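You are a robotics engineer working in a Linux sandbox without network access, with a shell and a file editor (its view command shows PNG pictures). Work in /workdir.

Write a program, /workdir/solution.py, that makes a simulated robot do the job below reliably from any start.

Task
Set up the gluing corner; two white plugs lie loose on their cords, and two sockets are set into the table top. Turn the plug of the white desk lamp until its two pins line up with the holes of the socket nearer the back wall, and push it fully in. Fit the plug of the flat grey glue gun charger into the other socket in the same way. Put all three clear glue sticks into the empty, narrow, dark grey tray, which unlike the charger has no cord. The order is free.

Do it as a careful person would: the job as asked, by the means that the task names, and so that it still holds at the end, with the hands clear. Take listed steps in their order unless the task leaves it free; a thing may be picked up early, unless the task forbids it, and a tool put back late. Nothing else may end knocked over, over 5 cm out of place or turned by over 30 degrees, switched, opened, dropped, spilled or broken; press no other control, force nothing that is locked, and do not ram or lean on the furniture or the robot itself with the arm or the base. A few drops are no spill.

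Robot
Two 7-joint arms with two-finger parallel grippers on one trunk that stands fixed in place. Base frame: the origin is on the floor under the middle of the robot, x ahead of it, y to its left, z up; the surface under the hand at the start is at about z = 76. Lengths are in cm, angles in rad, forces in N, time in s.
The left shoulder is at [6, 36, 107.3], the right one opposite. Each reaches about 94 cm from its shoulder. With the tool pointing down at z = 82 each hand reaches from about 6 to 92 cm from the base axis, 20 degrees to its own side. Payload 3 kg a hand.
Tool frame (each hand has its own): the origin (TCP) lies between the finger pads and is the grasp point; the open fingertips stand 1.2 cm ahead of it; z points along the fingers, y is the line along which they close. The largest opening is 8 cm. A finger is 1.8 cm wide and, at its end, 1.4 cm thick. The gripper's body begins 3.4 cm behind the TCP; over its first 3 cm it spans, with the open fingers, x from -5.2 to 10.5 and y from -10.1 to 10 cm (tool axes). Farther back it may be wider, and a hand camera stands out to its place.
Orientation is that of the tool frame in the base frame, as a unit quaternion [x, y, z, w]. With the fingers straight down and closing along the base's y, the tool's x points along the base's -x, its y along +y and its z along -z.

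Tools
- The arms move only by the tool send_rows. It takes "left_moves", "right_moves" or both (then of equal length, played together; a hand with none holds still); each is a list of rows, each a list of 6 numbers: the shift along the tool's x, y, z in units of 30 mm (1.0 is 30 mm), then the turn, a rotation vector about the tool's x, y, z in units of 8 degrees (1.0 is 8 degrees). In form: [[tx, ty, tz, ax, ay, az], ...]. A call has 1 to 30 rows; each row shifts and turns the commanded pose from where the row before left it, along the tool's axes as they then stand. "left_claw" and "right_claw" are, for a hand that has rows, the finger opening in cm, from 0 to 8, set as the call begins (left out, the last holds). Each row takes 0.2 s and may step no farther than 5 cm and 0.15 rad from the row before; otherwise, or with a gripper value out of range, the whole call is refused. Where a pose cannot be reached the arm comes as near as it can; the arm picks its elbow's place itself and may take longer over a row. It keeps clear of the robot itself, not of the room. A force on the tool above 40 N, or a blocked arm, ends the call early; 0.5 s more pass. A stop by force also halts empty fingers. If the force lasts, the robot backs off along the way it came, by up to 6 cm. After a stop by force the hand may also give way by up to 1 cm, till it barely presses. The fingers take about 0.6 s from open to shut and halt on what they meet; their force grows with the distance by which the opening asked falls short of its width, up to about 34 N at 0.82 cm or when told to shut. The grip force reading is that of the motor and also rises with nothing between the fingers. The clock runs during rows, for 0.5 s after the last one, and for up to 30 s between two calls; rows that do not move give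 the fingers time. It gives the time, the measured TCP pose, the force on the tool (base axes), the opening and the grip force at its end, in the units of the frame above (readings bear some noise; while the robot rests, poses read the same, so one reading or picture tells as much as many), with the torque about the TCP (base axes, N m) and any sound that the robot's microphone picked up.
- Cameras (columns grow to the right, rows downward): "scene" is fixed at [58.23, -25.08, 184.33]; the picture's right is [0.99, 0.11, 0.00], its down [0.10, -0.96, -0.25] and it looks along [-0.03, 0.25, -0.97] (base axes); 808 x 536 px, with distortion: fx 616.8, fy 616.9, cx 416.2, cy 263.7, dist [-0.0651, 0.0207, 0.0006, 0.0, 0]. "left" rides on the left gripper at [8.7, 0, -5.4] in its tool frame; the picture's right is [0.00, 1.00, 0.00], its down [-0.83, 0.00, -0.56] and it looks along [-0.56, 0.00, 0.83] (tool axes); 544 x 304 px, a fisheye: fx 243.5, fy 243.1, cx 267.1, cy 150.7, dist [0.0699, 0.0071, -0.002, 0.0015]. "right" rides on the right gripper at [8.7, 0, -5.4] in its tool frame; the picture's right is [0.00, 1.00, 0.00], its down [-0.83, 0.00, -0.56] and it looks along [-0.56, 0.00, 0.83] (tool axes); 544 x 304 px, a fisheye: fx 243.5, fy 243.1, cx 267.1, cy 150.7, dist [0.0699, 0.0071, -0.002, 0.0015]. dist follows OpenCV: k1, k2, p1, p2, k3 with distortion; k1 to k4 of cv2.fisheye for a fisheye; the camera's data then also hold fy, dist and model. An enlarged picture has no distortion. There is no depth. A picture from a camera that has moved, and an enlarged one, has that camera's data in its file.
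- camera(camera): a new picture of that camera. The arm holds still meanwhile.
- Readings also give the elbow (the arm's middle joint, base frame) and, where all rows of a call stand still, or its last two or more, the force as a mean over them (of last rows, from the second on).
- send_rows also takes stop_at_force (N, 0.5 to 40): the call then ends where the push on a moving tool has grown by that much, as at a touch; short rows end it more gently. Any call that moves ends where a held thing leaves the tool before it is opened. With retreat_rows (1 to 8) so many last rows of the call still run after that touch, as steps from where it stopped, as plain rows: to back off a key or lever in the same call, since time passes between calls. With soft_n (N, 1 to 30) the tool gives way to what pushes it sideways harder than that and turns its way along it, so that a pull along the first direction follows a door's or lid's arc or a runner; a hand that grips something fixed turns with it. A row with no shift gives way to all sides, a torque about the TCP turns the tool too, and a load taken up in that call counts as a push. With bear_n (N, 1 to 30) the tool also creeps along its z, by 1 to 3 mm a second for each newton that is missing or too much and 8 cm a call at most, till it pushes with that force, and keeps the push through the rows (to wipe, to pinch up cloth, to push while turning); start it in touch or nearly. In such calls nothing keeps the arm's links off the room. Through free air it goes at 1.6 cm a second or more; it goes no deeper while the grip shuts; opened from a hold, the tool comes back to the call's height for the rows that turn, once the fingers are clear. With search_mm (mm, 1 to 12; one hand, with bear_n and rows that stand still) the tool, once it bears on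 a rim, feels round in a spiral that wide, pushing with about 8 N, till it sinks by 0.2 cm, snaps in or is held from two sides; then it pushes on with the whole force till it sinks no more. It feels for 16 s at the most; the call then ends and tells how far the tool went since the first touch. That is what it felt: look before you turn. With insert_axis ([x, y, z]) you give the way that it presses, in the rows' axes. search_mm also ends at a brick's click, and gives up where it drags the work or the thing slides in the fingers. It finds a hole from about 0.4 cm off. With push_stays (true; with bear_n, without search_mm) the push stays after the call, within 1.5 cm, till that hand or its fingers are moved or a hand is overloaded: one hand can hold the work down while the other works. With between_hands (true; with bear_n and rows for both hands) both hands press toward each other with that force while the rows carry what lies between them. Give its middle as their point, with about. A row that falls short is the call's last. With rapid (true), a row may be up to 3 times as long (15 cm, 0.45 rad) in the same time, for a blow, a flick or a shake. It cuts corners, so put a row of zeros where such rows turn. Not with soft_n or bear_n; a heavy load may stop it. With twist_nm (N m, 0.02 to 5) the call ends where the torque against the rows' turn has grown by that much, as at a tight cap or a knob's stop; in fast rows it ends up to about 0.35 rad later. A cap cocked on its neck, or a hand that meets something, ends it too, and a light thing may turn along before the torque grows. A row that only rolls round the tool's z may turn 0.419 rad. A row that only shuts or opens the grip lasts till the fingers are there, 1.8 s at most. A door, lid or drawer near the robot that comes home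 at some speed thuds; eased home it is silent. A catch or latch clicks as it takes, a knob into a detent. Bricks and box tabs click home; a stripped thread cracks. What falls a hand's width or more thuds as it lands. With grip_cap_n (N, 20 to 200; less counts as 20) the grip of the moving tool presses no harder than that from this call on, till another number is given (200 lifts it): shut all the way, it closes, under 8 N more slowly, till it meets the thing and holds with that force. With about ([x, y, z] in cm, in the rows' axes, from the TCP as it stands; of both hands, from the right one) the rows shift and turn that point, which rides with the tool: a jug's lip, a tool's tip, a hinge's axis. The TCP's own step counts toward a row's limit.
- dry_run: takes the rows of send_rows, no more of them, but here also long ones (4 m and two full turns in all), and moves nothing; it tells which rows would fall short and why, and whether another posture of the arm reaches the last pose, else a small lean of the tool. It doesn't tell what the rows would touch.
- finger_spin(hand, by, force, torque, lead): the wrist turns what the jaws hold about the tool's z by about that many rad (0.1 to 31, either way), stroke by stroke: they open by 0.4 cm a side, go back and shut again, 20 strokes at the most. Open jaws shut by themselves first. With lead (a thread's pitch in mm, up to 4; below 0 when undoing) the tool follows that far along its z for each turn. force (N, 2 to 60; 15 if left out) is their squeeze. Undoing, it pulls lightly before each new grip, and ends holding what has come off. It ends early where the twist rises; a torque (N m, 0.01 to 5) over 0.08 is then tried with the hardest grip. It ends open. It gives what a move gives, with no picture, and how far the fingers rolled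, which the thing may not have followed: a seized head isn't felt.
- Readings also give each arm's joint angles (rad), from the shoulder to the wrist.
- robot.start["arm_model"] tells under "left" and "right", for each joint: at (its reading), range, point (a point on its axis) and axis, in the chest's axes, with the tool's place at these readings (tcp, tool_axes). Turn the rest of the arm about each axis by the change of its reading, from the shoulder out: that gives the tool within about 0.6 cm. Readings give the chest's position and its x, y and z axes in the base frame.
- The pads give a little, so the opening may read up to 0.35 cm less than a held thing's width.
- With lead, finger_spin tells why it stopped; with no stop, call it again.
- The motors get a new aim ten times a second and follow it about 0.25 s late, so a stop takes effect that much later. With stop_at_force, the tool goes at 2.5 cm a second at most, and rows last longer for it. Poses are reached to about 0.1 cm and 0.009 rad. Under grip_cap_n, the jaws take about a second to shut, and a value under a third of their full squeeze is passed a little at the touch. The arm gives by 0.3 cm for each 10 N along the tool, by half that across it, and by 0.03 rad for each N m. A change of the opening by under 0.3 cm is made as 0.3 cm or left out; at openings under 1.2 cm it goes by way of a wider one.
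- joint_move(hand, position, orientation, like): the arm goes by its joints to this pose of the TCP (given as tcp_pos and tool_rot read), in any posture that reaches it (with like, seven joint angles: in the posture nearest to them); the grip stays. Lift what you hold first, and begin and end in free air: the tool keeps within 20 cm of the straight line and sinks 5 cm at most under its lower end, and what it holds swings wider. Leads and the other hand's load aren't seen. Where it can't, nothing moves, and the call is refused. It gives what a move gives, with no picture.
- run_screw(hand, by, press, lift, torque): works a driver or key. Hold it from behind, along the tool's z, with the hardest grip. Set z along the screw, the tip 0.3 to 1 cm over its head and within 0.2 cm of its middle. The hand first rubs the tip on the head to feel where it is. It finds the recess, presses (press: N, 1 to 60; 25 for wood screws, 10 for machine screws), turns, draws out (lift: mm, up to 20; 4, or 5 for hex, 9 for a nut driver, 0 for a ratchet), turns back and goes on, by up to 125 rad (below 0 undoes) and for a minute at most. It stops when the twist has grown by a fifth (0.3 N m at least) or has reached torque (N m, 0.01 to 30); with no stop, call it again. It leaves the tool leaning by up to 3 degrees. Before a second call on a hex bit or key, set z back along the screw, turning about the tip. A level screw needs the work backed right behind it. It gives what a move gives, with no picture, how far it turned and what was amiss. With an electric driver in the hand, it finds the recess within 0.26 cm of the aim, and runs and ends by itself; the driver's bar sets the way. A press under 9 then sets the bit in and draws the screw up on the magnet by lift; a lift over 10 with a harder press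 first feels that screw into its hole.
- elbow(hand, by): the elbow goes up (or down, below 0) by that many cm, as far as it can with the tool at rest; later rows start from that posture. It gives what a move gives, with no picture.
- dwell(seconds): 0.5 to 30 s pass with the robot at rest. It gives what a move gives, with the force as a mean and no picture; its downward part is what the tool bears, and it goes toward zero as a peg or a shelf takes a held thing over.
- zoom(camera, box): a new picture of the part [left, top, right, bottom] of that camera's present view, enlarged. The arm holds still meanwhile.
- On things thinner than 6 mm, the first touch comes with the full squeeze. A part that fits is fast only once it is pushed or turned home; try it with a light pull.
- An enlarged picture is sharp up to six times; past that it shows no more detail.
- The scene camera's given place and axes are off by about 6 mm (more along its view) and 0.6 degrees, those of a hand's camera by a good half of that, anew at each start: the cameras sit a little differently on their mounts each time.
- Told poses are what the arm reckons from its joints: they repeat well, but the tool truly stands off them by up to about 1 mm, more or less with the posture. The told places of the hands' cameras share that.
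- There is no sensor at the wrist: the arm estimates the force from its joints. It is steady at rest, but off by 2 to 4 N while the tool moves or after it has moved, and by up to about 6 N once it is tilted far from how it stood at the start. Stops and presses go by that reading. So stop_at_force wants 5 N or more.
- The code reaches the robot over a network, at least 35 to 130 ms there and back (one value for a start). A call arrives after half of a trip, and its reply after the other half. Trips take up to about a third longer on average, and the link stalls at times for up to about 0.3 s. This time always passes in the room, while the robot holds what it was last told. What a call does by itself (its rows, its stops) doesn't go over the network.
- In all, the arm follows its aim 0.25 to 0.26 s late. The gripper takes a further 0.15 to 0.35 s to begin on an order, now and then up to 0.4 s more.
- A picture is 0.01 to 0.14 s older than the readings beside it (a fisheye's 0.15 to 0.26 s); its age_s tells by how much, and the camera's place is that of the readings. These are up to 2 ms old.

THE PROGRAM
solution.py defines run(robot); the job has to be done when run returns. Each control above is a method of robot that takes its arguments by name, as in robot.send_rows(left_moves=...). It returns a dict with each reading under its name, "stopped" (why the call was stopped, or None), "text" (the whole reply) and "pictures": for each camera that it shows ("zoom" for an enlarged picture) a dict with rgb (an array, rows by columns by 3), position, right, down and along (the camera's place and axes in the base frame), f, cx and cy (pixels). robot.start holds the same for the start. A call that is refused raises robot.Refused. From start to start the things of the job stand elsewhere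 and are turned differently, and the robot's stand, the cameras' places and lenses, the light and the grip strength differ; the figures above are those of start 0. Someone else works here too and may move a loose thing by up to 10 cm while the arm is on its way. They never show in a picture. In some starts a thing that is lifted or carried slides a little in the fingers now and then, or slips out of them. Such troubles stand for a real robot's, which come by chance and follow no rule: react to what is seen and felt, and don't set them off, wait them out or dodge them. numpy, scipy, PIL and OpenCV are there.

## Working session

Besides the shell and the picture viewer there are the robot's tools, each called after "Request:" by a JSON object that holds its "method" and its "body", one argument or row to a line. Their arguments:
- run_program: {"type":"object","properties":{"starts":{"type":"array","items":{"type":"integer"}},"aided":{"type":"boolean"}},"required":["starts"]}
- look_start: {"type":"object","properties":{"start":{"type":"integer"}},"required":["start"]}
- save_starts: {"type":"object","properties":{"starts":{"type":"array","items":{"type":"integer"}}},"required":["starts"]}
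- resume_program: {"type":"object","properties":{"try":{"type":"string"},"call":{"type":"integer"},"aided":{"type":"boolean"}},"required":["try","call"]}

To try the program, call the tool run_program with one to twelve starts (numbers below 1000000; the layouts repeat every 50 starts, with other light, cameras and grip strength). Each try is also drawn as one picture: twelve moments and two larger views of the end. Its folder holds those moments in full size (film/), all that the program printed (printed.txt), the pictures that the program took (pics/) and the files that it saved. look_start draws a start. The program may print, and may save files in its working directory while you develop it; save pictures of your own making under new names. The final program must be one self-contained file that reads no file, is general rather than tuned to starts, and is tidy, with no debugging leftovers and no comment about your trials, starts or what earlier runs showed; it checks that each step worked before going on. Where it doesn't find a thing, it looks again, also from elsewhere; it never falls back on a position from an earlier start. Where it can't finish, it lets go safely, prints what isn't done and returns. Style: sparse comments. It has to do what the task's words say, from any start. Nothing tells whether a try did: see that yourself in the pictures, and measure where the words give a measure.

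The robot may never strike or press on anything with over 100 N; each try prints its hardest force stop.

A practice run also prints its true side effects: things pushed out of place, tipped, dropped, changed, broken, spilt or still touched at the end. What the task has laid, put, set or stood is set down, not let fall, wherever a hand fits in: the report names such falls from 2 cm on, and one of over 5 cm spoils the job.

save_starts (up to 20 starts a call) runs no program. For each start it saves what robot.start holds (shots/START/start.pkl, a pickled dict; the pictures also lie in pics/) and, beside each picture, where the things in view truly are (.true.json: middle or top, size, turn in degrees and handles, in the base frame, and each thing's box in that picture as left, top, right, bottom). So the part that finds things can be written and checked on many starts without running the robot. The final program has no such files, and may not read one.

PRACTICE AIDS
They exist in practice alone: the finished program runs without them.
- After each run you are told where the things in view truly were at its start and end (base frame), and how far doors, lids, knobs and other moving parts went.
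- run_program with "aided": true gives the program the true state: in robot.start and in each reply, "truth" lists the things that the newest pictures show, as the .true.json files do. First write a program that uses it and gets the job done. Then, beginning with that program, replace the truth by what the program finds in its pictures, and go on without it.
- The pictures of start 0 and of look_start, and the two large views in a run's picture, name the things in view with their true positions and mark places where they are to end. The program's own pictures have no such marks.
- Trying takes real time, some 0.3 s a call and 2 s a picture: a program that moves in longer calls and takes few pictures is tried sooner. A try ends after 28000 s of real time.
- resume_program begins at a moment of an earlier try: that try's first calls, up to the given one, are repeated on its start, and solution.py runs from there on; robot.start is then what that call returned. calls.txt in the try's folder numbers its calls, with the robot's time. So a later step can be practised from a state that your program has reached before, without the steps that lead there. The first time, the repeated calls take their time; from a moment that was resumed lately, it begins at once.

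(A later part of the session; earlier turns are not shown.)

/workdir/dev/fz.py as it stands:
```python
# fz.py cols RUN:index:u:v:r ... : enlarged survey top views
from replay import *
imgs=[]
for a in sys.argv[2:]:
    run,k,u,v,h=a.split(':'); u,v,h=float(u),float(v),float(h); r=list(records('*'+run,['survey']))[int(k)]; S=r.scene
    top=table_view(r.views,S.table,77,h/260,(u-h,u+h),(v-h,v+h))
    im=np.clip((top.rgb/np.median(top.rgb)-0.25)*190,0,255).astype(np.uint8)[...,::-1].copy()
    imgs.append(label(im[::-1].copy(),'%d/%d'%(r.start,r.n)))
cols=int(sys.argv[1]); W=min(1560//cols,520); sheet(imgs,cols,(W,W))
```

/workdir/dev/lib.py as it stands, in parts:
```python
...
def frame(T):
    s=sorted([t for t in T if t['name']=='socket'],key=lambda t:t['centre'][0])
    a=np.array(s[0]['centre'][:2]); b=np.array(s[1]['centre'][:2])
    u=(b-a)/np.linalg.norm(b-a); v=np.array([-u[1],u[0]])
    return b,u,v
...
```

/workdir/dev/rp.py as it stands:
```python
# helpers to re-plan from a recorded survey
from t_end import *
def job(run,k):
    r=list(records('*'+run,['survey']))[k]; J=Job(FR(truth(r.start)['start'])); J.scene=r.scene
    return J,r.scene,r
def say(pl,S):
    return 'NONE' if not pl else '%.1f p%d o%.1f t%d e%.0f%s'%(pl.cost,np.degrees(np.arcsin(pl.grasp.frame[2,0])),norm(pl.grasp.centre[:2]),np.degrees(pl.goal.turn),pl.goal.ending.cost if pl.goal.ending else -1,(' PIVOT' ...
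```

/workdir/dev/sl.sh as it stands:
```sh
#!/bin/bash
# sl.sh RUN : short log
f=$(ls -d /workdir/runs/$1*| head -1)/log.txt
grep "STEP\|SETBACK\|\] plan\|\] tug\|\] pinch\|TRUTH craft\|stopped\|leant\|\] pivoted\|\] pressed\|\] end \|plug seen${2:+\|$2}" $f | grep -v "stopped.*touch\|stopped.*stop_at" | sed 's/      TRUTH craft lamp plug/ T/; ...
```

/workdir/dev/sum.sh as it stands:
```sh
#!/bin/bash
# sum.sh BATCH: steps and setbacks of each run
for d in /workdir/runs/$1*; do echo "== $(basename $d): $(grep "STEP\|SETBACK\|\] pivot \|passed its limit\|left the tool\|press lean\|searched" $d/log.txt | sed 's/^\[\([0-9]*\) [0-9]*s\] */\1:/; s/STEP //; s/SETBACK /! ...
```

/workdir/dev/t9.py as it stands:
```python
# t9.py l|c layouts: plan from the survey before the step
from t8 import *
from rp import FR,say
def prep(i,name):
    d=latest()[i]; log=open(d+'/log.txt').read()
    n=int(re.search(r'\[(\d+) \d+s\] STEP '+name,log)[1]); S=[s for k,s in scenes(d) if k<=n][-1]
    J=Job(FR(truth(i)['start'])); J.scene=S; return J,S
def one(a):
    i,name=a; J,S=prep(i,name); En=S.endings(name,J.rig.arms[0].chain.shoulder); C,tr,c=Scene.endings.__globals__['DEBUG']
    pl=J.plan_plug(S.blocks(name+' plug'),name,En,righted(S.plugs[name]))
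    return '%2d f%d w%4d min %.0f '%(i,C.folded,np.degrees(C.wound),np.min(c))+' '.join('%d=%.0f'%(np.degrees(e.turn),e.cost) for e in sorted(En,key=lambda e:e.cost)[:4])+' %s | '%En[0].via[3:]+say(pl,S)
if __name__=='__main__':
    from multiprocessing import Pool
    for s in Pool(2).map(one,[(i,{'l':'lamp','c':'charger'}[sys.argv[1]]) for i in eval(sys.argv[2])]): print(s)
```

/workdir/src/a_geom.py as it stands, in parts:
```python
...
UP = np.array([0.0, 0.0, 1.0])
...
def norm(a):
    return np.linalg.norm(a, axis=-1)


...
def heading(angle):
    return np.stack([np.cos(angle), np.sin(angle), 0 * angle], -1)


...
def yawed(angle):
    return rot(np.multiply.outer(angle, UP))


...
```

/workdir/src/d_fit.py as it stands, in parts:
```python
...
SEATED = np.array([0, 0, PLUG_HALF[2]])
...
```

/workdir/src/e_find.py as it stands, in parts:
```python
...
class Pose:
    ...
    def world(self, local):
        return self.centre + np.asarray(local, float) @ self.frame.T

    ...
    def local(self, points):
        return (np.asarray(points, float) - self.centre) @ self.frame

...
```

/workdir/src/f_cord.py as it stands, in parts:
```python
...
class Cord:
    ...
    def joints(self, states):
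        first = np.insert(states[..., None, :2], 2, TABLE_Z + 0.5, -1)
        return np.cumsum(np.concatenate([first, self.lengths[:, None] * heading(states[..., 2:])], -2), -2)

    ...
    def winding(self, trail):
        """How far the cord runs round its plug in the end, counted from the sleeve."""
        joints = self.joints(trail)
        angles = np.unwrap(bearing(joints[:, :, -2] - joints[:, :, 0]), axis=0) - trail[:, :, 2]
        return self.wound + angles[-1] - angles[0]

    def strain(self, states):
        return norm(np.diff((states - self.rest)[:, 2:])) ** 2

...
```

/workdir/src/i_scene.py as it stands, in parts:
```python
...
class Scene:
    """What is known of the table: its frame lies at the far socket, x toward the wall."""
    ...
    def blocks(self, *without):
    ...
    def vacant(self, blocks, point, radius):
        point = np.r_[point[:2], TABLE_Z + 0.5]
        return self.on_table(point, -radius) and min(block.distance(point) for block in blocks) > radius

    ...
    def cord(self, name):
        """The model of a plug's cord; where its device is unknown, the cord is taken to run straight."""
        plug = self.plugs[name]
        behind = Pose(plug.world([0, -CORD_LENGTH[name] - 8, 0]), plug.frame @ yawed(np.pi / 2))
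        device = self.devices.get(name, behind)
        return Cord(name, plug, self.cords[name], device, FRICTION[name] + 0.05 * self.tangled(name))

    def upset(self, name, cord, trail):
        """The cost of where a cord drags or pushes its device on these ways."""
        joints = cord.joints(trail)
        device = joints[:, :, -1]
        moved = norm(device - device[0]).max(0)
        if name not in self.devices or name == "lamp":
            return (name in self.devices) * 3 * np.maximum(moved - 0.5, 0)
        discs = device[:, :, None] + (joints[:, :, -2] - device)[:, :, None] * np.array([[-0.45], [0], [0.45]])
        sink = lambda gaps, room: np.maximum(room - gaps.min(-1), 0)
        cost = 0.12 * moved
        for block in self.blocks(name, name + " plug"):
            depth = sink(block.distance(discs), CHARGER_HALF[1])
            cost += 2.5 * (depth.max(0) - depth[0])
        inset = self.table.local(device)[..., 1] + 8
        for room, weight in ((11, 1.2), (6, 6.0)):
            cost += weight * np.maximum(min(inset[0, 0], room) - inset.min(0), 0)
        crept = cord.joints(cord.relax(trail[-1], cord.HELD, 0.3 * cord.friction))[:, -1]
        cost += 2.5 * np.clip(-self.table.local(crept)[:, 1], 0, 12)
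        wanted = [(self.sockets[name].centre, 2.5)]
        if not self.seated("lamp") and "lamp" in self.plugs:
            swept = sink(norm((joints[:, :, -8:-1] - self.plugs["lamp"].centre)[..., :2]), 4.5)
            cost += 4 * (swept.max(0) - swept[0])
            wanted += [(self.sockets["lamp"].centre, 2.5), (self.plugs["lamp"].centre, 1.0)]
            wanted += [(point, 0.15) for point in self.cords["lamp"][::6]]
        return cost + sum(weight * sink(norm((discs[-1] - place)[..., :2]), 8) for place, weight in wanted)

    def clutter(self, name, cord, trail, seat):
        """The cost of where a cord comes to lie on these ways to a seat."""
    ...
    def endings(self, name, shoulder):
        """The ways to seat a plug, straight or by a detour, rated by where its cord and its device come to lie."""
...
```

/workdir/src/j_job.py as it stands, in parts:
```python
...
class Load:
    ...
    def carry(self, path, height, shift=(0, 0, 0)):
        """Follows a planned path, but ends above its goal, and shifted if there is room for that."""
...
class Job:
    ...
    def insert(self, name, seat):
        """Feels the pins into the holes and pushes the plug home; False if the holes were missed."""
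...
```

```bash
cd /workdir/dev; cat > t25.py <<'EOF'
from t9 import *
def one(i):
    try: J,S=prep(i,'charger')
    except Exception as e: return '%d -'%i
    t=time.time(); En=S.endings('charger',J.rig.arms[0].chain.shoulder); C,tr,c=Scene.endings.__globals__['DEBUG']
    c=np.array(c); w,k=np.unravel_index(c.argmin(),c.shape); d=S.table.local(C.joints(tr[w][:,k])[:,-1])
    return '%2d f%d min %4.1f up %4.1f v0 %5.1f vmin %5.1f t%.1f'%(i,C.folded,c.min(),S.upset('charger',C,tr[w])[k],d[0,1],d[:,1].min(),time.time()-t)
if __name__=='__main__':
    from multiprocessing import Pool
    R=Pool(2).map(one,range(50))
    for a,b in zip(R[:25],R[25:]): print(a,' | ',b)
EOF
OMP_NUM_THREADS=1 python3 t25.py
```

```text
 0 f0 min  1.6 up  0.2 v0  17.7 vmin  16.6 t0.4  |  25 f0 min  3.6 up  2.6 v0  18.1 vmin   2.5 t0.4
1 -  |  26 f0 min  1.8 up  1.2 v0  19.9 vmin  12.0 t0.3
 2 f0 min  2.0 up  0.9 v0  13.6 vmin  13.6 t0.4  |  27 f0 min  0.1 up  0.0 v0 -22.1 vmin -22.1 t0.3
3 -  |  28 f0 min  2.8 up  2.4 v0   0.3 vmin   0.2 t0.3
 4 f0 min  0.6 up  0.3 v0  13.9 vmin  12.4 t0.4  |  29 f0 min  1.8 up  0.2 v0  18.2 vmin  16.3 t0.4
 5 f0 min  6.1 up  3.6 v0  11.3 vmin  11.3 t0.4  |  30 f0 min  1.2 up  0.4 v0  17.5 vmin  17.5 t0.4
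 6 f0 min  8.6 up  1.7 v0  12.7 vmin  12.4 t0.3  |  31 f0 min  1.0 up  0.4 v0  17.7 vmin  17.7 t0.4
 7 f0 min 10.9 up  1.9 v0   8.2 vmin   8.2 t0.3  |  32 f1 min  1.3 up  0.5 v0  13.6 vmin  13.6 t0.4
 8 f0 min  1.7 up  1.0 v0  11.1 vmin   9.8 t0.3  |  33 f1 min 11.2 up  1.2 v0   9.6 vmin   9.6 t0.4
 9 f1 min 23.3 up 11.9 v0  -3.7 vmin  -4.7 t0.4  |  34 f0 min  3.8 up  0.3 v0  18.3 vmin  17.7 t0.2
10 -  |  35 f1 min 18.8 up 14.2 v0   0.4 vmin   0.4 t0.4
11 f0 min  7.9 up  2.8 v0  -2.8 vmin  -2.8 t0.3  |  36 f0 min  1.5 up  0.8 v0  17.7 vmin  11.3 t0.4
12 f1 min  9.9 up  2.1 v0   6.6 vmin   6.6 t0.4  |  37 f0 min  0.9 up  0.4 v0  12.5 vmin   9.3 t0.3
13 f0 min  0.5 up  0.4 v0  17.6 vmin  17.1 t0.4  |  38 f0 min 11.2 up  3.7 v0  36.5 vmin  22.3 t0.3
14 f0 min  2.0 up  1.3 v0  17.8 vmin   7.2 t0.4  |  39 f0 min  5.4 up  4.1 v0  10.3 vmin  10.3 t0.4
15 f0 min  0.3 up  0.2 v0  18.4 vmin  16.9 t0.4  |  40 f0 min  0.5 up  0.5 v0  18.3 vmin  18.3 t0.4
16 f0 min  0.5 up  0.3 v0  18.6 vmin  18.6 t0.2  |  41 f0 min  5.1 up  2.1 v0   0.5 vmin   0.5 t0.4
17 f0 min  1.4 up  1.0 v0  14.4 vmin  14.4 t0.4  |  42 f0 min  0.6 up  0.4 v0  18.3 vmin  16.2 t0.4
18 f0 min  2.2 up  0.7 v0   6.7 vmin   5.5 t0.3  |  43 f0 min 17.3 up  2.0 v0  20.5 vmin  19.4 t0.3
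19 f0 min  0.8 up  0.7 v0  18.0 vmin  14.2 t0.4  |  44 f0 min  2.2 up  1.9 v0  27.1 vmin  12.4 t0.3
20 f0 min  8.9 up  3.9 v0   9.3 vmin   9.3 t0.4  |  45 f1 min 25.4 up  0.9 v0  11.0 vmin  11.0 t0.4
21 f0 min  0.8 up  0.1 v0  10.0 vmin  10.0 t0.4  |  46 f0 min  0.6 up  0.5 v0  15.7 vmin  15.7 t0.4
22 f0 min  1.5 up  1.3 v0  17.7 vmin  11.4 t0.4  |  47 f0 min  1.2 up  0.1 v0  18.3 vmin  18.3 t0.4
23 f0 min  1.9 up  1.6 v0  17.8 vmin   9.8 t0.3  |  48 f0 min  0.6 up  0.3 v0  17.7 vmin  17.7 t0.4
24 f1 min  6.2 up  1.2 v0  17.7 vmin  12.9 t0.4  |  49 f0 min  5.3 up  1.4 v0  17.7 vmin  13.2 t0.4
```

```bash
cd /workdir/dev; cat > t26.py <<'EOF'
from t9 import *
G=Scene.endings.__globals__; carry0=G['Cord'].carry
def one(i):
    J,S=prep(i,'charger'); sh=J.rig.arms[0].chain.shoulder; plug=S.plugs['charger']; blocks=S.blocks('charger plug'); out=[]
    moves=[np.zeros(3)]+[S.table.frame@(far*heading(k*np.pi/4))+turn*UP for far in (7,14) for k in range(8) for turn in (-0.9,0,0.9)]
    for m in moves:
        p=plug.centre+m*[1,1,0]
        if m.any() and not (S.vacant(blocks,p,3.5) and norm((p-sh)[:2])<81): continue
        G['Cord'].carry=lambda self,*legs: carry0(self,np.tile(m,(len(legs[0]),1)),legs[0]-m,legs[1])
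        S.endings('charger',sh); C,tr,c=G['DEBUG']; c=np.array(c); w,k=np.unravel_index(c.argmin(),c.shape); j=S.table.local(C.joints(tr[w][:,k]))
        out.append((c.min(),'%5.1f pre %s t%4d via %s t%4d end t%4d charger %s vmin %.1f strainmax %.1f'%(c.min(),j[20,0,:2].round(),np.degrees(m[2]),j[40,0,:2].round(),np.degrees(tr[w][40,k,2]-tr[w][0,k,2]),np.degrees(tr[w][-1,k,2]-tr[w][0,k,2]),j[-1,-1,:2].round(),j[:,-1,1].min(),C.strain(tr[w][:,k]).max())))
    return '%d plug %s charger %s\n  '%(i,S.table.local(plug.centre)[:2].round(),S.table.local(S.devices['charger'].centre)[:2].round())+'\n  '.join([out[0][1]]+[s for _,s in sorted(out)[:4]])
if __name__=='__main__':
    from multiprocessing import Pool
    for s in Pool(2).map(one,eval(sys.argv[1])): print(s)
EOF
OMP_NUM_THREADS=1 python3 t26.py "[9,35,43,45,33,11]"
```

```text
9 plug [-54.   5.] charger [-42.  -4.]
   23.3 pre [-54.   5.] t   0 via [-47.  16.] t 211 end t 198 charger [-17.  19.] vmin -4.7 strainmax 2.3
   14.6 pre [-68.   5.] t  51 via [-37.   2.] t 155 end t 198 charger [-23.  18.] vmin -3.7 strainmax 0.3
   15.6 pre [-64.  15.] t  51 via [-47.  16.] t 212 end t 198 charger [-18.  19.] vmin -3.7 strainmax 2.3
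   15.7 pre [-61.   5.] t  51 via [-47.  16.] t 211 end t 198 charger [-17.  19.] vmin -3.7 strainmax 2.2
   15.7 pre [-59.  -0.] t   0 via [-47.  16.] t 211 end t 198 charger [-17.  19.] vmin -3.7 strainmax 2.2
35 plug [-47.  -2.] charger [-32.   0.]
   18.8 pre [-47.  -2.] t   0 via [-26.  11.] t  72 end t 145 charger [-3. 11.] vmin 0.4 strainmax 0.5
   13.0 pre [-61.  -2.] t  51 via [-13.  11.] t  73 end t 145 charger [-17.  18.] vmin -1.1 strainmax 0.2
   13.9 pre [-54.  -2.] t  51 via [-3. 10.] t  72 end t 145 charger [-15.  18.] vmin -0.3 strainmax 0.2
   17.5 pre [-61.  -2.] t   0 via [-31.   6.] t 129 end t 145 charger [-18.  18.] vmin -1.3 strainmax 0.4
   18.0 pre [-52.   3.] t  51 via [-20.  13.] t  72 end t 145 charger [-2. 12.] vmin 0.4 strainmax 0.5
43 plug [-12.   7.] charger [-15.  21.]
   17.3 pre [-12.   7.] t   0 via [-19.  19.] t 122 end t 244 charger [-31.  19.] vmin 19.4 strainmax 3.4
   12.3 pre [-22.  17.] t  51 via [-44.   0.] t -22 end t  67 charger [-30.  14.] vmin 12.1 strainmax 0.8
   17.3 pre [-12.   7.] t   0 via [-19.  19.] t 122 end t 244 charger [-31.  19.] vmin 19.4 strainmax 3.4
   17.8 pre [-22.  17.] t   0 via [-16.   4.] t 235 end t 244 charger [-26.  19.] vmin 19.3 strainmax 3.7
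   25.6 pre [-22.  17.] t -51 via [-16.   4.] t 122 end t 244 charger [-22.  20.] vmin 19.8 strainmax 4.1
45 plug [-11.   1.] charger [-26.  11.]
   25.4 pre [-11.   1.] t   0 via [-15.   0.] t  10 end t  20 charger [-33.  15.] vmin 11.0 strainmax 0.0
   25.4 pre [-11.   8.] t -51 via [-15.   0.] t  10 end t  20 charger [-32.  15.] vmin 11.0 strainmax 0.2
   25.4 pre [-11.  15.] t -51 via [-15.   0.] t  10 end t  20 charger [-32.  15.] vmin 11.0 strainmax 0.3
   25.4 pre [-11.   1.] t   0 via [-15.   0.] t  10 end t  20 charger [-33.  15.] vmin 11.0 strainmax 0.0
   25.7 pre [-11.   8.] t   0 via [-15.   0.] t  10 end t  20 charger [-33.  14.] vmin 11.0 strainmax 0.0
33 plug [-42.  -3.] charger [-35.  10.]
   11.2 pre [-42.  -3.] t   0 via [-13.  11.] t  66 end t 132 charger [-28.  15.] vmin 9.6 strainmax 0.2
    8.1 pre [-42.  11.] t -51 via [-26.  11.] t  65 end t 132 charger [-21.  19.] vmin 9.6 strainmax 0.3
    8.2 pre [-52.   7.] t -51 via [-26.  11.] t   8 end t 132 charger [-18.  19.] vmin 9.4 strainmax 0.4
    8.6 pre [-42.  11.] t   0 via [-13.  11.] t  66 end t 132 charger [-21.  19.] vmin 9.6 strainmax 0.3
    8.8 pre [-56.  -3.] t -51 via [-26.  11.] t   8 end t 132 charger [-21.  19.] vmin 3.7 strainmax 0.3
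11 plug [-17.  16.] charger [-10.  -3.]
    7.9 pre [-17.  16.] t   0 via [-29.  16.] t 139 end t 165 charger [-9. 12.] vmin -2.8 strainmax 0.3
    7.9 pre [-17.  16.] t   0 via [-29.  16.] t 139 end t 165 charger [-9. 12.] vmin -2.8 strainmax 0.3
    9.4 pre [-24.  16.] t  51 via [-29.  16.] t 139 end t 165 charger [-9. 12.] vmin -2.8 strainmax 0.3
   11.9 pre [-22.  11.] t  51 via [-29.  16.] t 139 end t 165 charger [-9. 11.] vmin -2.8 strainmax 0.3
   12.5 pre [-24.  16.] t   0 via [-29.  16.] t 139 end t 165 charger [-9. 11.] vmin -2.8 strainmax 0.3
```

```bash
cd /workdir/dev; cat > t27.py <<'EOF'
from t9 import *
J,S=prep(9,'charger'); plug=S.plugs['charger']; C=S.cord('charger'); so=S.sockets['charger']
print('wound',C.wound,'tray',S.table.local(S.tray.centre),'shoulder',S.table.local(J.rig.arms[0].chain.shoulder), 'plug yaw',np.degrees(plug.yaw-S.table.yaw))
seat=Pose(so.world(SEATED),so.frame@yawed(np.pi/2))
def go(*pts):
    P=np.array([np.r_[plug.centre[:2],0]]+[np.r_[S.table.world([u,v,0])[:2],np.radians(t)] for u,v,t in pts])
    tr=C.carry(*np.diff(P,axis=0)[:,None]); j=S.table.local(C.joints(tr[:,0]))
    seat=Pose(so.world(SEATED),yawed(plug.yaw+P[-1,2]))
    print(pts,'upset',S.upset('charger',C,tr),'clutter',S.clutter('charger',C,tr,seat),'wind',C.winding(tr),'strain',C.strain(tr[:,0]).max().round(1),'\n   ',[(*j[k,-1,:2].round().tolist(),int(np.degrees(tr[k,0,-1]-S.table.yaw))) for k in range(0,len(tr),10)])
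go((-47,16,211),(-19.5,0,198))
go((-32,22,-138),(-19.5,0,-162))
go((-50,15,-30),(-37,20,-75),(-25,14,-120),(-19.5,0,-162))
go((-50,15,-10),(-37,24,-50),(-22,18,-100),(-19.5,0,-162))
go((-50,15,-30),(-37,28,-65),(-20,22,-110),(-19.5,0,-162))
go((-50,15,0),(-37,24,0),(-35,15,18),(-19.5,0,18))
go((-50,15,0),(-37,24,0),(-35,20,150),(-19.5,0,198))
EOF
python3 t27.py
```

```text
wound 2.8542812214492077 tray [-49.55  24.43   0.1 ] shoulder [-69.75 -45.83  30.39] plug yaw -108.35866807842139
((-47, 16, 211), (-19.5, 0, 198)) upset [13.69] clutter [4.05] wind [1.47] strain 2.2 
    [(-42.0, -4.0, -34), (-36.0, -5.0, -67), (-32.0, 5.0, -89), (-18.0, 14.0, -42), (-16.0, 19.0, 72)]
((-32, 22, -138), (-19.5, 0, -162)) upset [2.3] clutter [24.17] wind [2.71] strain 0.1 
    [(-42.0, -4.0, -34), (-42.0, -1.0, -85), (-39.0, 9.0, -124), (-40.0, 8.0, -162), (-33.0, 6.0, -203)]
((-50, 15, -30), (-37, 20, -75), (-25, 14, -120), (-19.5, 0, -162)) upset [1.66] clutter [24.02] wind [2.65] strain 0.0 
    [(-42.0, -4.0, -34), (-43.0, -2.0, -51), (-45.0, 1.0, -68), (-45.0, 2.0, -91), (-43.0, 6.0, -113), (-42.0, 7.0, -135), (-39.0, 9.0, -158), (-38.0, 9.0, -183), (-33.0, 7.0, -206)]
((-50, 15, -10), (-37, 24, -50), (-22, 18, -100), (-19.5, 0, -162)) upset [2.04] clutter [22.29] wind [2.47] strain 0.0 
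    [(-42.0, -4.0, -34), (-43.0, -3.0, -50), (-44.0, 0.0, -66), (-44.0, 3.0, -90), (-43.0, 9.0, -109), (-42.0, 10.0, -134), (-37.0, 13.0, -158), (-36.0, 12.0, -186), (-32.0, 10.0, -215)]
((-50, 15, -30), (-37, 28, -65), (-20, 22, -110), (-19.5, 0, -162)) upset [2.74] clutter [18.35] wind [2.23] strain 0.0 
    [(-42.0, -4.0, -34), (-43.0, -2.0, -51), (-45.0, 1.0, -68), (-45.0, 6.0, -94), (-43.0, 14.0, -112), (-41.0, 16.0, -140), (-35.0, 18.0, -164), (-35.0, 17.0, -198), (-30.0, 13.0, -228)]
((-50, 15, 0), (-37, 24, 0), (-35, 15, 18), (-19.5, 0, 18)) upset [89.57] clutter [1.02] wind [0.72] strain 0.7 
    [(-42.0, -4.0, -34), (-43.0, -3.0, -50), (-44.0, -0.0, -65), (-44.0, 2.0, -87), (-42.0, 6.0, -106), (-41.0, 2.0, -120), (-40.0, -3.0, -122), (-39.0, -9.0, -144), (-38.0, -12.0, -168)]
((-50, 15, 0), (-37, 24, 0), (-35, 20, 150), (-19.5, 0, 198)) upset [58.58] clutter [11.74] wind [0.19] strain 2.2 
    [(-42.0, -4.0, -34), (-43.0, -3.0, -50), (-44.0, -0.0, -65), (-44.0, 2.0, -87), (-42.0, 6.0, -106), (-40.0, 2.0, -135), (-36.0, 1.0, -145), (-22.0, -3.0, -143), (-5.0, -3.0, -87)]
```

```bash
cd /workdir/dev; OMP_NUM_THREADS=1 python3 t9.py c "[9,12,24,32,33,35,45]"; cd ..; python3 - <<'EOF'
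import sys; sys.path.insert(0,'dev'); from ed import *
sub(I,'''        cost = 0.12 * moved
''','''        cost = 0.12 * moved + 12 * cord.folded * np.maximum(cord.strain(trail).max(0) - 0.8, 0)
''')
sub(F,'''np.diff((states - self.rest)[:, 2:])''','''np.diff((states - self.rest)[..., 2:])''')
EOF
cd dev; OMP_NUM_THREADS=1 python3 t9.py c "[9,12,24,32,33,35,45]"
```

```text
 9 f1 w 163 min 23 198=0 -161=9 -161=9 198=16 [0. 0.] | 0.8 p10 o0.0 t198 e0 VIA
12 f1 w 163 min 10 110=0 110=1 110=6 -69=22 [0. 0.] | 0.7 p10 o0.0 t110 e0 VIA
24 f1 w 156 min 6 37=0 37=1 -142=17 217=25 [0. 0.] | 0.6 p0 o0.0 t37 e0 VIA
32 f1 w-180 min 1 -147=0 [0. 0.] | 1.9 p18 o0.0 t-147 e0
33 f1 w 192 min 11 132=0 132=4 -47=21 [0. 0.] | 0.8 p10 o0.0 t132 e0 VIA
35 f1 w 151 min 19 145=0 145=12 -34=13 325=25 [0. 0.] | 0.7 p10 o0.0 t145 e0 VIA
45 f1 w 167 min 25 21=0 201=13 -158=22 -158=23 [0. 0.] | 0.6 p0 o0.0 t21 e0
 9 f1 w 163 min 32 -161=0 -161=1 198=5 198=7 [0. 0.] | 0.8 p0 o0.0 t-161 e0 VIA
12 f1 w 163 min 10 110=0 110=1 110=6 -69=22 [0. 0.] | 0.7 p10 o0.0 t110 e0 VIA
24 f1 w 156 min 6 37=0 37=1 -142=17 217=34 [0. 0.] | 0.6 p0 o0.0 t37 e0 VIA
32 f1 w-180 min 1 -147=0 [0. 0.] | 1.9 p18 o0.0 t-147 e0
33 f1 w 192 min 11 132=0 132=4 -47=21 [0. 0.] | 0.8 p10 o0.0 t132 e0 VIA
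35 f1 w 151 min 19 145=0 145=12 -34=13 -214=25 [0. 0.] | 0.7 p10 o0.0 t145 e0 VIA
45 f1 w 167 min 25 21=0 -158=22 -158=23 201=25 [0. 0.] | 0.6 p0 o0.0 t21 e0
```

```bash
cd /workdir; sed -n '/^\[256 /,/^\[289 /p' runs/077_start705/log.txt | cut -c1-200 | grep -v "lamps\|boxes\|sticks\|push"; dev/sum.sh 077_start705;  dev/sum.sh 075_start655; for r in $(ls -d runs/0[5-7]*_start* | awk -F'start' '$2%50==5{print $0}'); do dev/sum.sh $(basename $r) 2>/dev/null | cut -c1-400; done; sed -n 1,58p src/h_plan.py
```

```text
[256 478s] held [0.40 -0.02 1.14] was [0.24 -0.02 1.19] [0.36 0.91 0.53] 0.49
[256 478s]       TRUTH craft lamp plug err [-0.09 -0.09 0.08] z 77.80 yaw err 0.06 tilt 3.99 true 2
[256 478s] end 1.18 [9.07 1.53 -1.29] False
[256 478s] let go 3.60
[259 482s] press lean -48.00
[259 482s] travel right [93.33 -16.16 84.70] 0.09
[263 489s] press touch [-0.37 -0.12 0.76] [-1.15 1.12 7.77]
[272 502s] eased 81.13 [0.34 -1.08 8.66]
[272 502s] pressed [0.01 0.05 0.44] False
[275 504s] press seen [0.01 0.06 0.39] 0.37
[275 504s]       TRUTH craft lamp plug err [-0.13 0.01 0.04] z 77.50 yaw err 0.25 tilt 0.00 true 2
[283 512s] plugs (((-20.00 0.00) 1.00 -28.20 100.00 21.50 18.50) ((-0.00 0.00) 0.80 11.30 -15.70 20.00 19.50))
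[283 512s]       TRUTH glue gun charger plug err [-0.07 -0.04 -0.05] z 77.20 yaw err -0.38 tilt 0.00 true 0
[283 512s]       TRUTH craft lamp plug err [-0.03 -0.23 -0.07] z 77.50 yaw err -0.06 tilt 0.00 true 2
[283 512s] strand [[-2.76 0.11] [-4.17 0.60] [-5.62 0.90] [-7.06 0.50]]
[283 512s] SETBACK the cord cannot be reached
== 077_start705: 16:sticks 66:charger 101:lamp 110:!the thing cannot be carried there in this grasp 123:lamp 131:pivot 151:!the thing cannot be carried there in this grasp 158:lamp 168:pivot 205:!the thing cannot be carried there in this grasp 223:lamp 231:pivot 259:press 283:!the cord cannot be reached 289:lamp 308:lamp 327:lamp 347:sticks 350:!the glue stick is not where it was 358:lamp 387:press 410:!the plug stands on its cord 416:lamp 424:pivot 452:press 477:!the plug stands on its cord 
Not done: the lamp's plug is not in its socket
== 075_start655: 16:charger 52:lamp 60:pivot 85:press 108:!the cord cannot be reached 115:lamp 134:lamp 153:lamp 163:pivot 189:press 215:!the plug stands on its cord 222:lamp 248:press 
== 051_start505: 18:charger 56:lamp 64:pivot 92:press 118:!the cord cannot be reached 127:lamp 147:lamp 157:pivot 182:press 209:!the plug stands on its cord 218:lamp 242:press 268:!the plug stands on its cord 283:lamp 303:lamp 330:press 371:press 
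== 060_start605: 17:charger 26:SLIP 26:!the thing slipped out 38:charger 74:lamp 93:lamp 101:pivot 108:!the thing cannot be carried there in this grasp 121:lamp 129:!the thing cannot be carried there in this grasp 143:lamp 151:pivot 181:press 205:!the cord cannot be reached 218:lamp 238:lamp 259:lamp 279:lamp 300:lamp 320:lamp 339:lamp 348:SLIP 348:!the thing is stuck 359:lamp 367:pivot 393:press 
Not done: the lamp's plug is not in its socket
== 063_start605: 17:charger 56:lamp 64:pivot 99:press 124:!the cord cannot be reached 131:lamp 157:press 181:!the cord cannot be reached 188:lamp 207:lamp 227:lamp 256:press 288:!the plug stands on its cord 301:lamp 305:!the plug is not where it was 314:lamp 316:!the plug is not where it was 324:lamp 326:!the plug is not where it was 339:searched (-62 8) False 345:searched (-62 40) False 349:searc
Not done: the lamp's plug is not in its socket
== 064_start605: 
== 065_start605: 
== 066_start605: 17:charger 55:lamp 63:pivot 127:!the thing cannot be carried there in this grasp 140:lamp 159:lamp 187:press 216:!the plug stands on its cord 223:lamp 251:press 282:!the cord cannot be reached 295:lamp 297:!the cord cannot be reached 305:lamp 307:!the cord cannot be reached 315:lamp 317:!the cord cannot be reached 
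Not done: the lamp's plug is not in its socket
== 075_start655: 16:charger 52:lamp 60:pivot 85:press 108:!the cord cannot be reached 115:lamp 134:lamp 153:lamp 163:pivot 189:press 215:!the plug stands on its cord 222:lamp 248:press 
== 076_start705: 
Not done: the lamp's plug is not in its socket
== 077_start705: 16:sticks 66:charger 101:lamp 110:!the thing cannot be carried there in this grasp 123:lamp 131:pivot 151:!the thing cannot be carried there in this grasp 158:lamp 168:pivot 205:!the thing cannot be carried there in this grasp 223:lamp 231:pivot 259:press 283:!the cord cannot be reached 289:lamp 308:lamp 327:lamp 347:sticks 350:!the glue stick is not where it was 358:lamp 387:pres
Not done: the lamp's plug is not in its socket
# ---------------------------------------------------------------- planning

BLOCKED = 50.0
HOVER = 7.0
TRANSIT_Z = TABLE_Z + 17
DIRECT = np.array([np.nan, np.nan, 0, 0, 0])


class Block:
    """An upright box, its upright edges rounded, that the arms keep clear of."""

    def __init__(self, pose, low, high, rounding=0.0):
        self.pose = Pose(pose.world(np.add(low, high) / 2), pose.frame)
        self.half, self.rounding = np.subtract(high, low) / 2, rounding

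    def distance(self, points):
        x, y, z = np.moveaxis(np.abs(self.pose.local(points)) - self.half, -1, 0)
        x, y = x + self.rounding, y + self.rounding
        flat = np.hypot(np.maximum(x, 0), np.maximum(y, 0)) + np.minimum(np.maximum(x, y), 0) - self.rounding
        return np.hypot(np.maximum(flat, 0), np.maximum(z, 0)) + np.minimum(np.maximum(flat, z), 0)


def clearance(blocks, centres, radii):
    """The least gap between each set of spheres and the table or a block."""
    gaps = centres[..., 2] - TABLE_Z
    for block in blocks:
        gaps = np.minimum(gaps, block.distance(centres))
    return gaps - radii


def hand_cost(blocks, centres, frames, gap, load=None):
    """Grows as the hand comes near something, and is huge where it would touch."""
    balls, radii, body = hand_spheres(gap)
    if load is not None:
        balls = np.concatenate([np.broadcast_to(balls, (len(load), *balls.shape)), load[..., :3]], 1)
        radii = np.concatenate([radii, load[0, :, 3]])
    gaps = clearance(blocks, balls @ inv(frames) + centres[:, None], radii)
    return crowding(gaps[:, :body].min(1), 1.5) + crowding(gaps[:, body:].min(1), 0.4)


def crowding(gap, wanted):
    return 2 * np.maximum(1 - gap / wanted, 0) ** 2 + (gap < 0) * (BLOCKED - 20 * gap)


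def play(chain, joints, paths, blocks, gap, load=None):
    """Runs paths through the arm model; returns their costs and the postures they end in."""
    effort, risk, miss = np.zeros((3, len(paths)))
    for leg, (a, b) in enumerate(zip(paths.swapaxes(0, 1)[:-1], paths.swapaxes(0, 1)[1:])):
        for point in np.linspace(a, b, step_count(a, b, 4.0, 0.22) + 1)[1:]:
            frames, before = waypoint_frame(point), joints
            joints, error = chain.track(joints, point[:, :3], frames)
            effort += np.abs(joints - before) @ [1, 1, 1, 1, 0.6, 0.6, 0.4]
            miss = np.maximum(miss, error)
            if leg:
                cost = hand_cost(blocks, point[:, :3], frames, gap, load if leg < paths.shape[1] - 2 else None)
                risk = np.maximum(risk, cost + crowding(clearance(blocks, *chain.links(joints)).min(1), 2.5))
    limit = np.minimum(joints - chain.low, chain.high - joints).min(1)
    return 0.1 * effort + risk + 6 * np.maximum(0.25 - limit, 0) + (miss > 0.4) * (BLOCKED + miss), joints
```

```bash
cd /workdir; dev/sl.sh 075_start655 "ending\|strand" | grep -v " T err\|plug seen" | sed -n 5,80p; cd dev; python3 fz.py 4 075_start655:3:-3:5:13 075_start655:4:-3:5:13 075_start655:5:-3:5:13 075_start655:6:-3:5:13 075_start655:-1:-3:5:13 051_start505:-2:-3:5:13 051_start505:-1:-3:5:13 077_start705:-1:-3:5:13
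```

```text
[18] plan 0.43 grasp [0.00 0.00 0.70] 0.00 skew 0.00 goal [-19.50 -0.00 1.20] turn 103.35
[33]     row 8  changed by as much as was asked; the commanded pose now l
[41] end 1.87 [8.50 2.78 -0.02] True
[52] STEP lamp
[52] ending -165 10.56 10.56 [-4.25 1.97] [-0.86 6.00 6.00]
[52] ending 195 38.88 38.88 [-4.25 1.97] [1.02 6.00 6.00]
[52] ending 15 9.80 9.80 [-4.25 1.97] [0.08 6.00 6.00]
[52] plan 13.62 grasp [-0.00 -1.10 0.42] 0.00 skew -11.00 goal [-6.39 -0.00 1.99] turn 15.43
[54] plan 13.33 grasp [-0.00 -1.10 0.42] 0.00 skew -11.00 goal [-6.39 -0.00 1.99] turn 15.08
[64] pivoted [-18.01 -3.87 9.04] [-0.37 -0.01 0.36] lean [26.61 33.68] rel [-4.28 -49.98 3.53]
[76]     row 7  changed by as much as was asked; the commanded pose now l
[77]     row 2 (right hand): it sank and bears again, or is held from two sides; the commanded pose is now t
[82] end 1.11 [6.41 1.39 4.39] False
[97] pressed [0.14 -0.06 0.47] False
[108] strand [[-2.71 0.09] [-4.09 0.67] [-5.54 0.97] [-6.99 0.67]]
[108] SETBACK the cord cannot be reached
[115] STEP lamp
[115] ending -179 8.89 8.89 [-0.38 0.02] [-0.94 5.78 6.00]
[115] ending 1 37.27 37.27 [-0.38 0.02] [0.00 5.78 6.00]
[115] plan 39.97 grasp [-0.00 -1.50 0.32] 45.00 skew 0.00 goal [0.00 0.00 1.20] turn 0.93
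[117] plan 32.72 grasp [0.54 -2.03 0.50] 42.00 skew 0.00 goal [-11.98 0.61 2.20] turn -90.00
[134] STEP lamp
[134] ending -121 8.04 8.04 [-5.49 1.13] [-0.64 6.00 6.00]
[134] ending 59 39.65 39.65 [-5.49 1.13] [0.31 6.00 6.00]
[134] plan 31.40 grasp [0.54 0.84 0.40] 52.00 skew 0.00 goal [-11.15 -0.73 1.90] turn -60.00
[136] plan 22.26 grasp [0.54 0.84 0.40] 52.00 skew 0.00 goal [-10.98 2.13 1.89] turn -60.00
[142]     row 3  changed by as much as was asked; the commanded pose now l
[153] STEP lamp
[153] ending -62 6.87 6.87 [-5.75 1.28] [0.00 0.00 0.00]
[153] plan 21.23 grasp [0.00 1.50 0.32] -30.00 skew -11.00 goal [-0.26 -0.00 1.19] turn -62.48
[155] plan 11.88 grasp [0.00 1.10 0.42] 45.00 skew -22.00 goal [0.00 0.00 1.20] turn -53.32
[157] plan 10.11 grasp [0.00 1.10 0.42] 39.00 skew -11.00 goal [-0.26 -0.00 1.19] turn -52.21
[167] pivoted [-20.30 0.59 5.79] [-0.45 0.02 0.34] lean [33.00 33.68] rel [-3.03 -15.72 6.41]
[186] end 1.24 [-1.82 -1.89 9.04] False
[193]     row 10  changed by as much as was asked; the commanded pose now 
[203] pressed [-0.27 0.09 0.27] False
[215] strand [[2.74 -2.67] [4.02 -3.43] [5.48 -3.72] [6.84 -3.15]]
[215] SETBACK the plug stands on its cord
[222] STEP lamp
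[222] ending -1 25.00 25.00 [-0.02 -0.01] [0.00 0.00 0.00]
[222] ending 179 31.18 31.18 [-0.02 -0.01] [0.00 0.00 0.00]
[222] plan 10.25 grasp [0.00 1.50 0.32] 45.00 skew 0.00 goal [0.00 0.00 1.20] turn -0.60
[224] plan 9.83 grasp [0.00 1.10 0.42] 45.00 skew 0.00 goal [0.00 0.00 1.20] turn 0.17
[245] end 1.37 [3.20 1.80 5.39] False
[259] pressed [-0.12 -0.11 0.19] True
```

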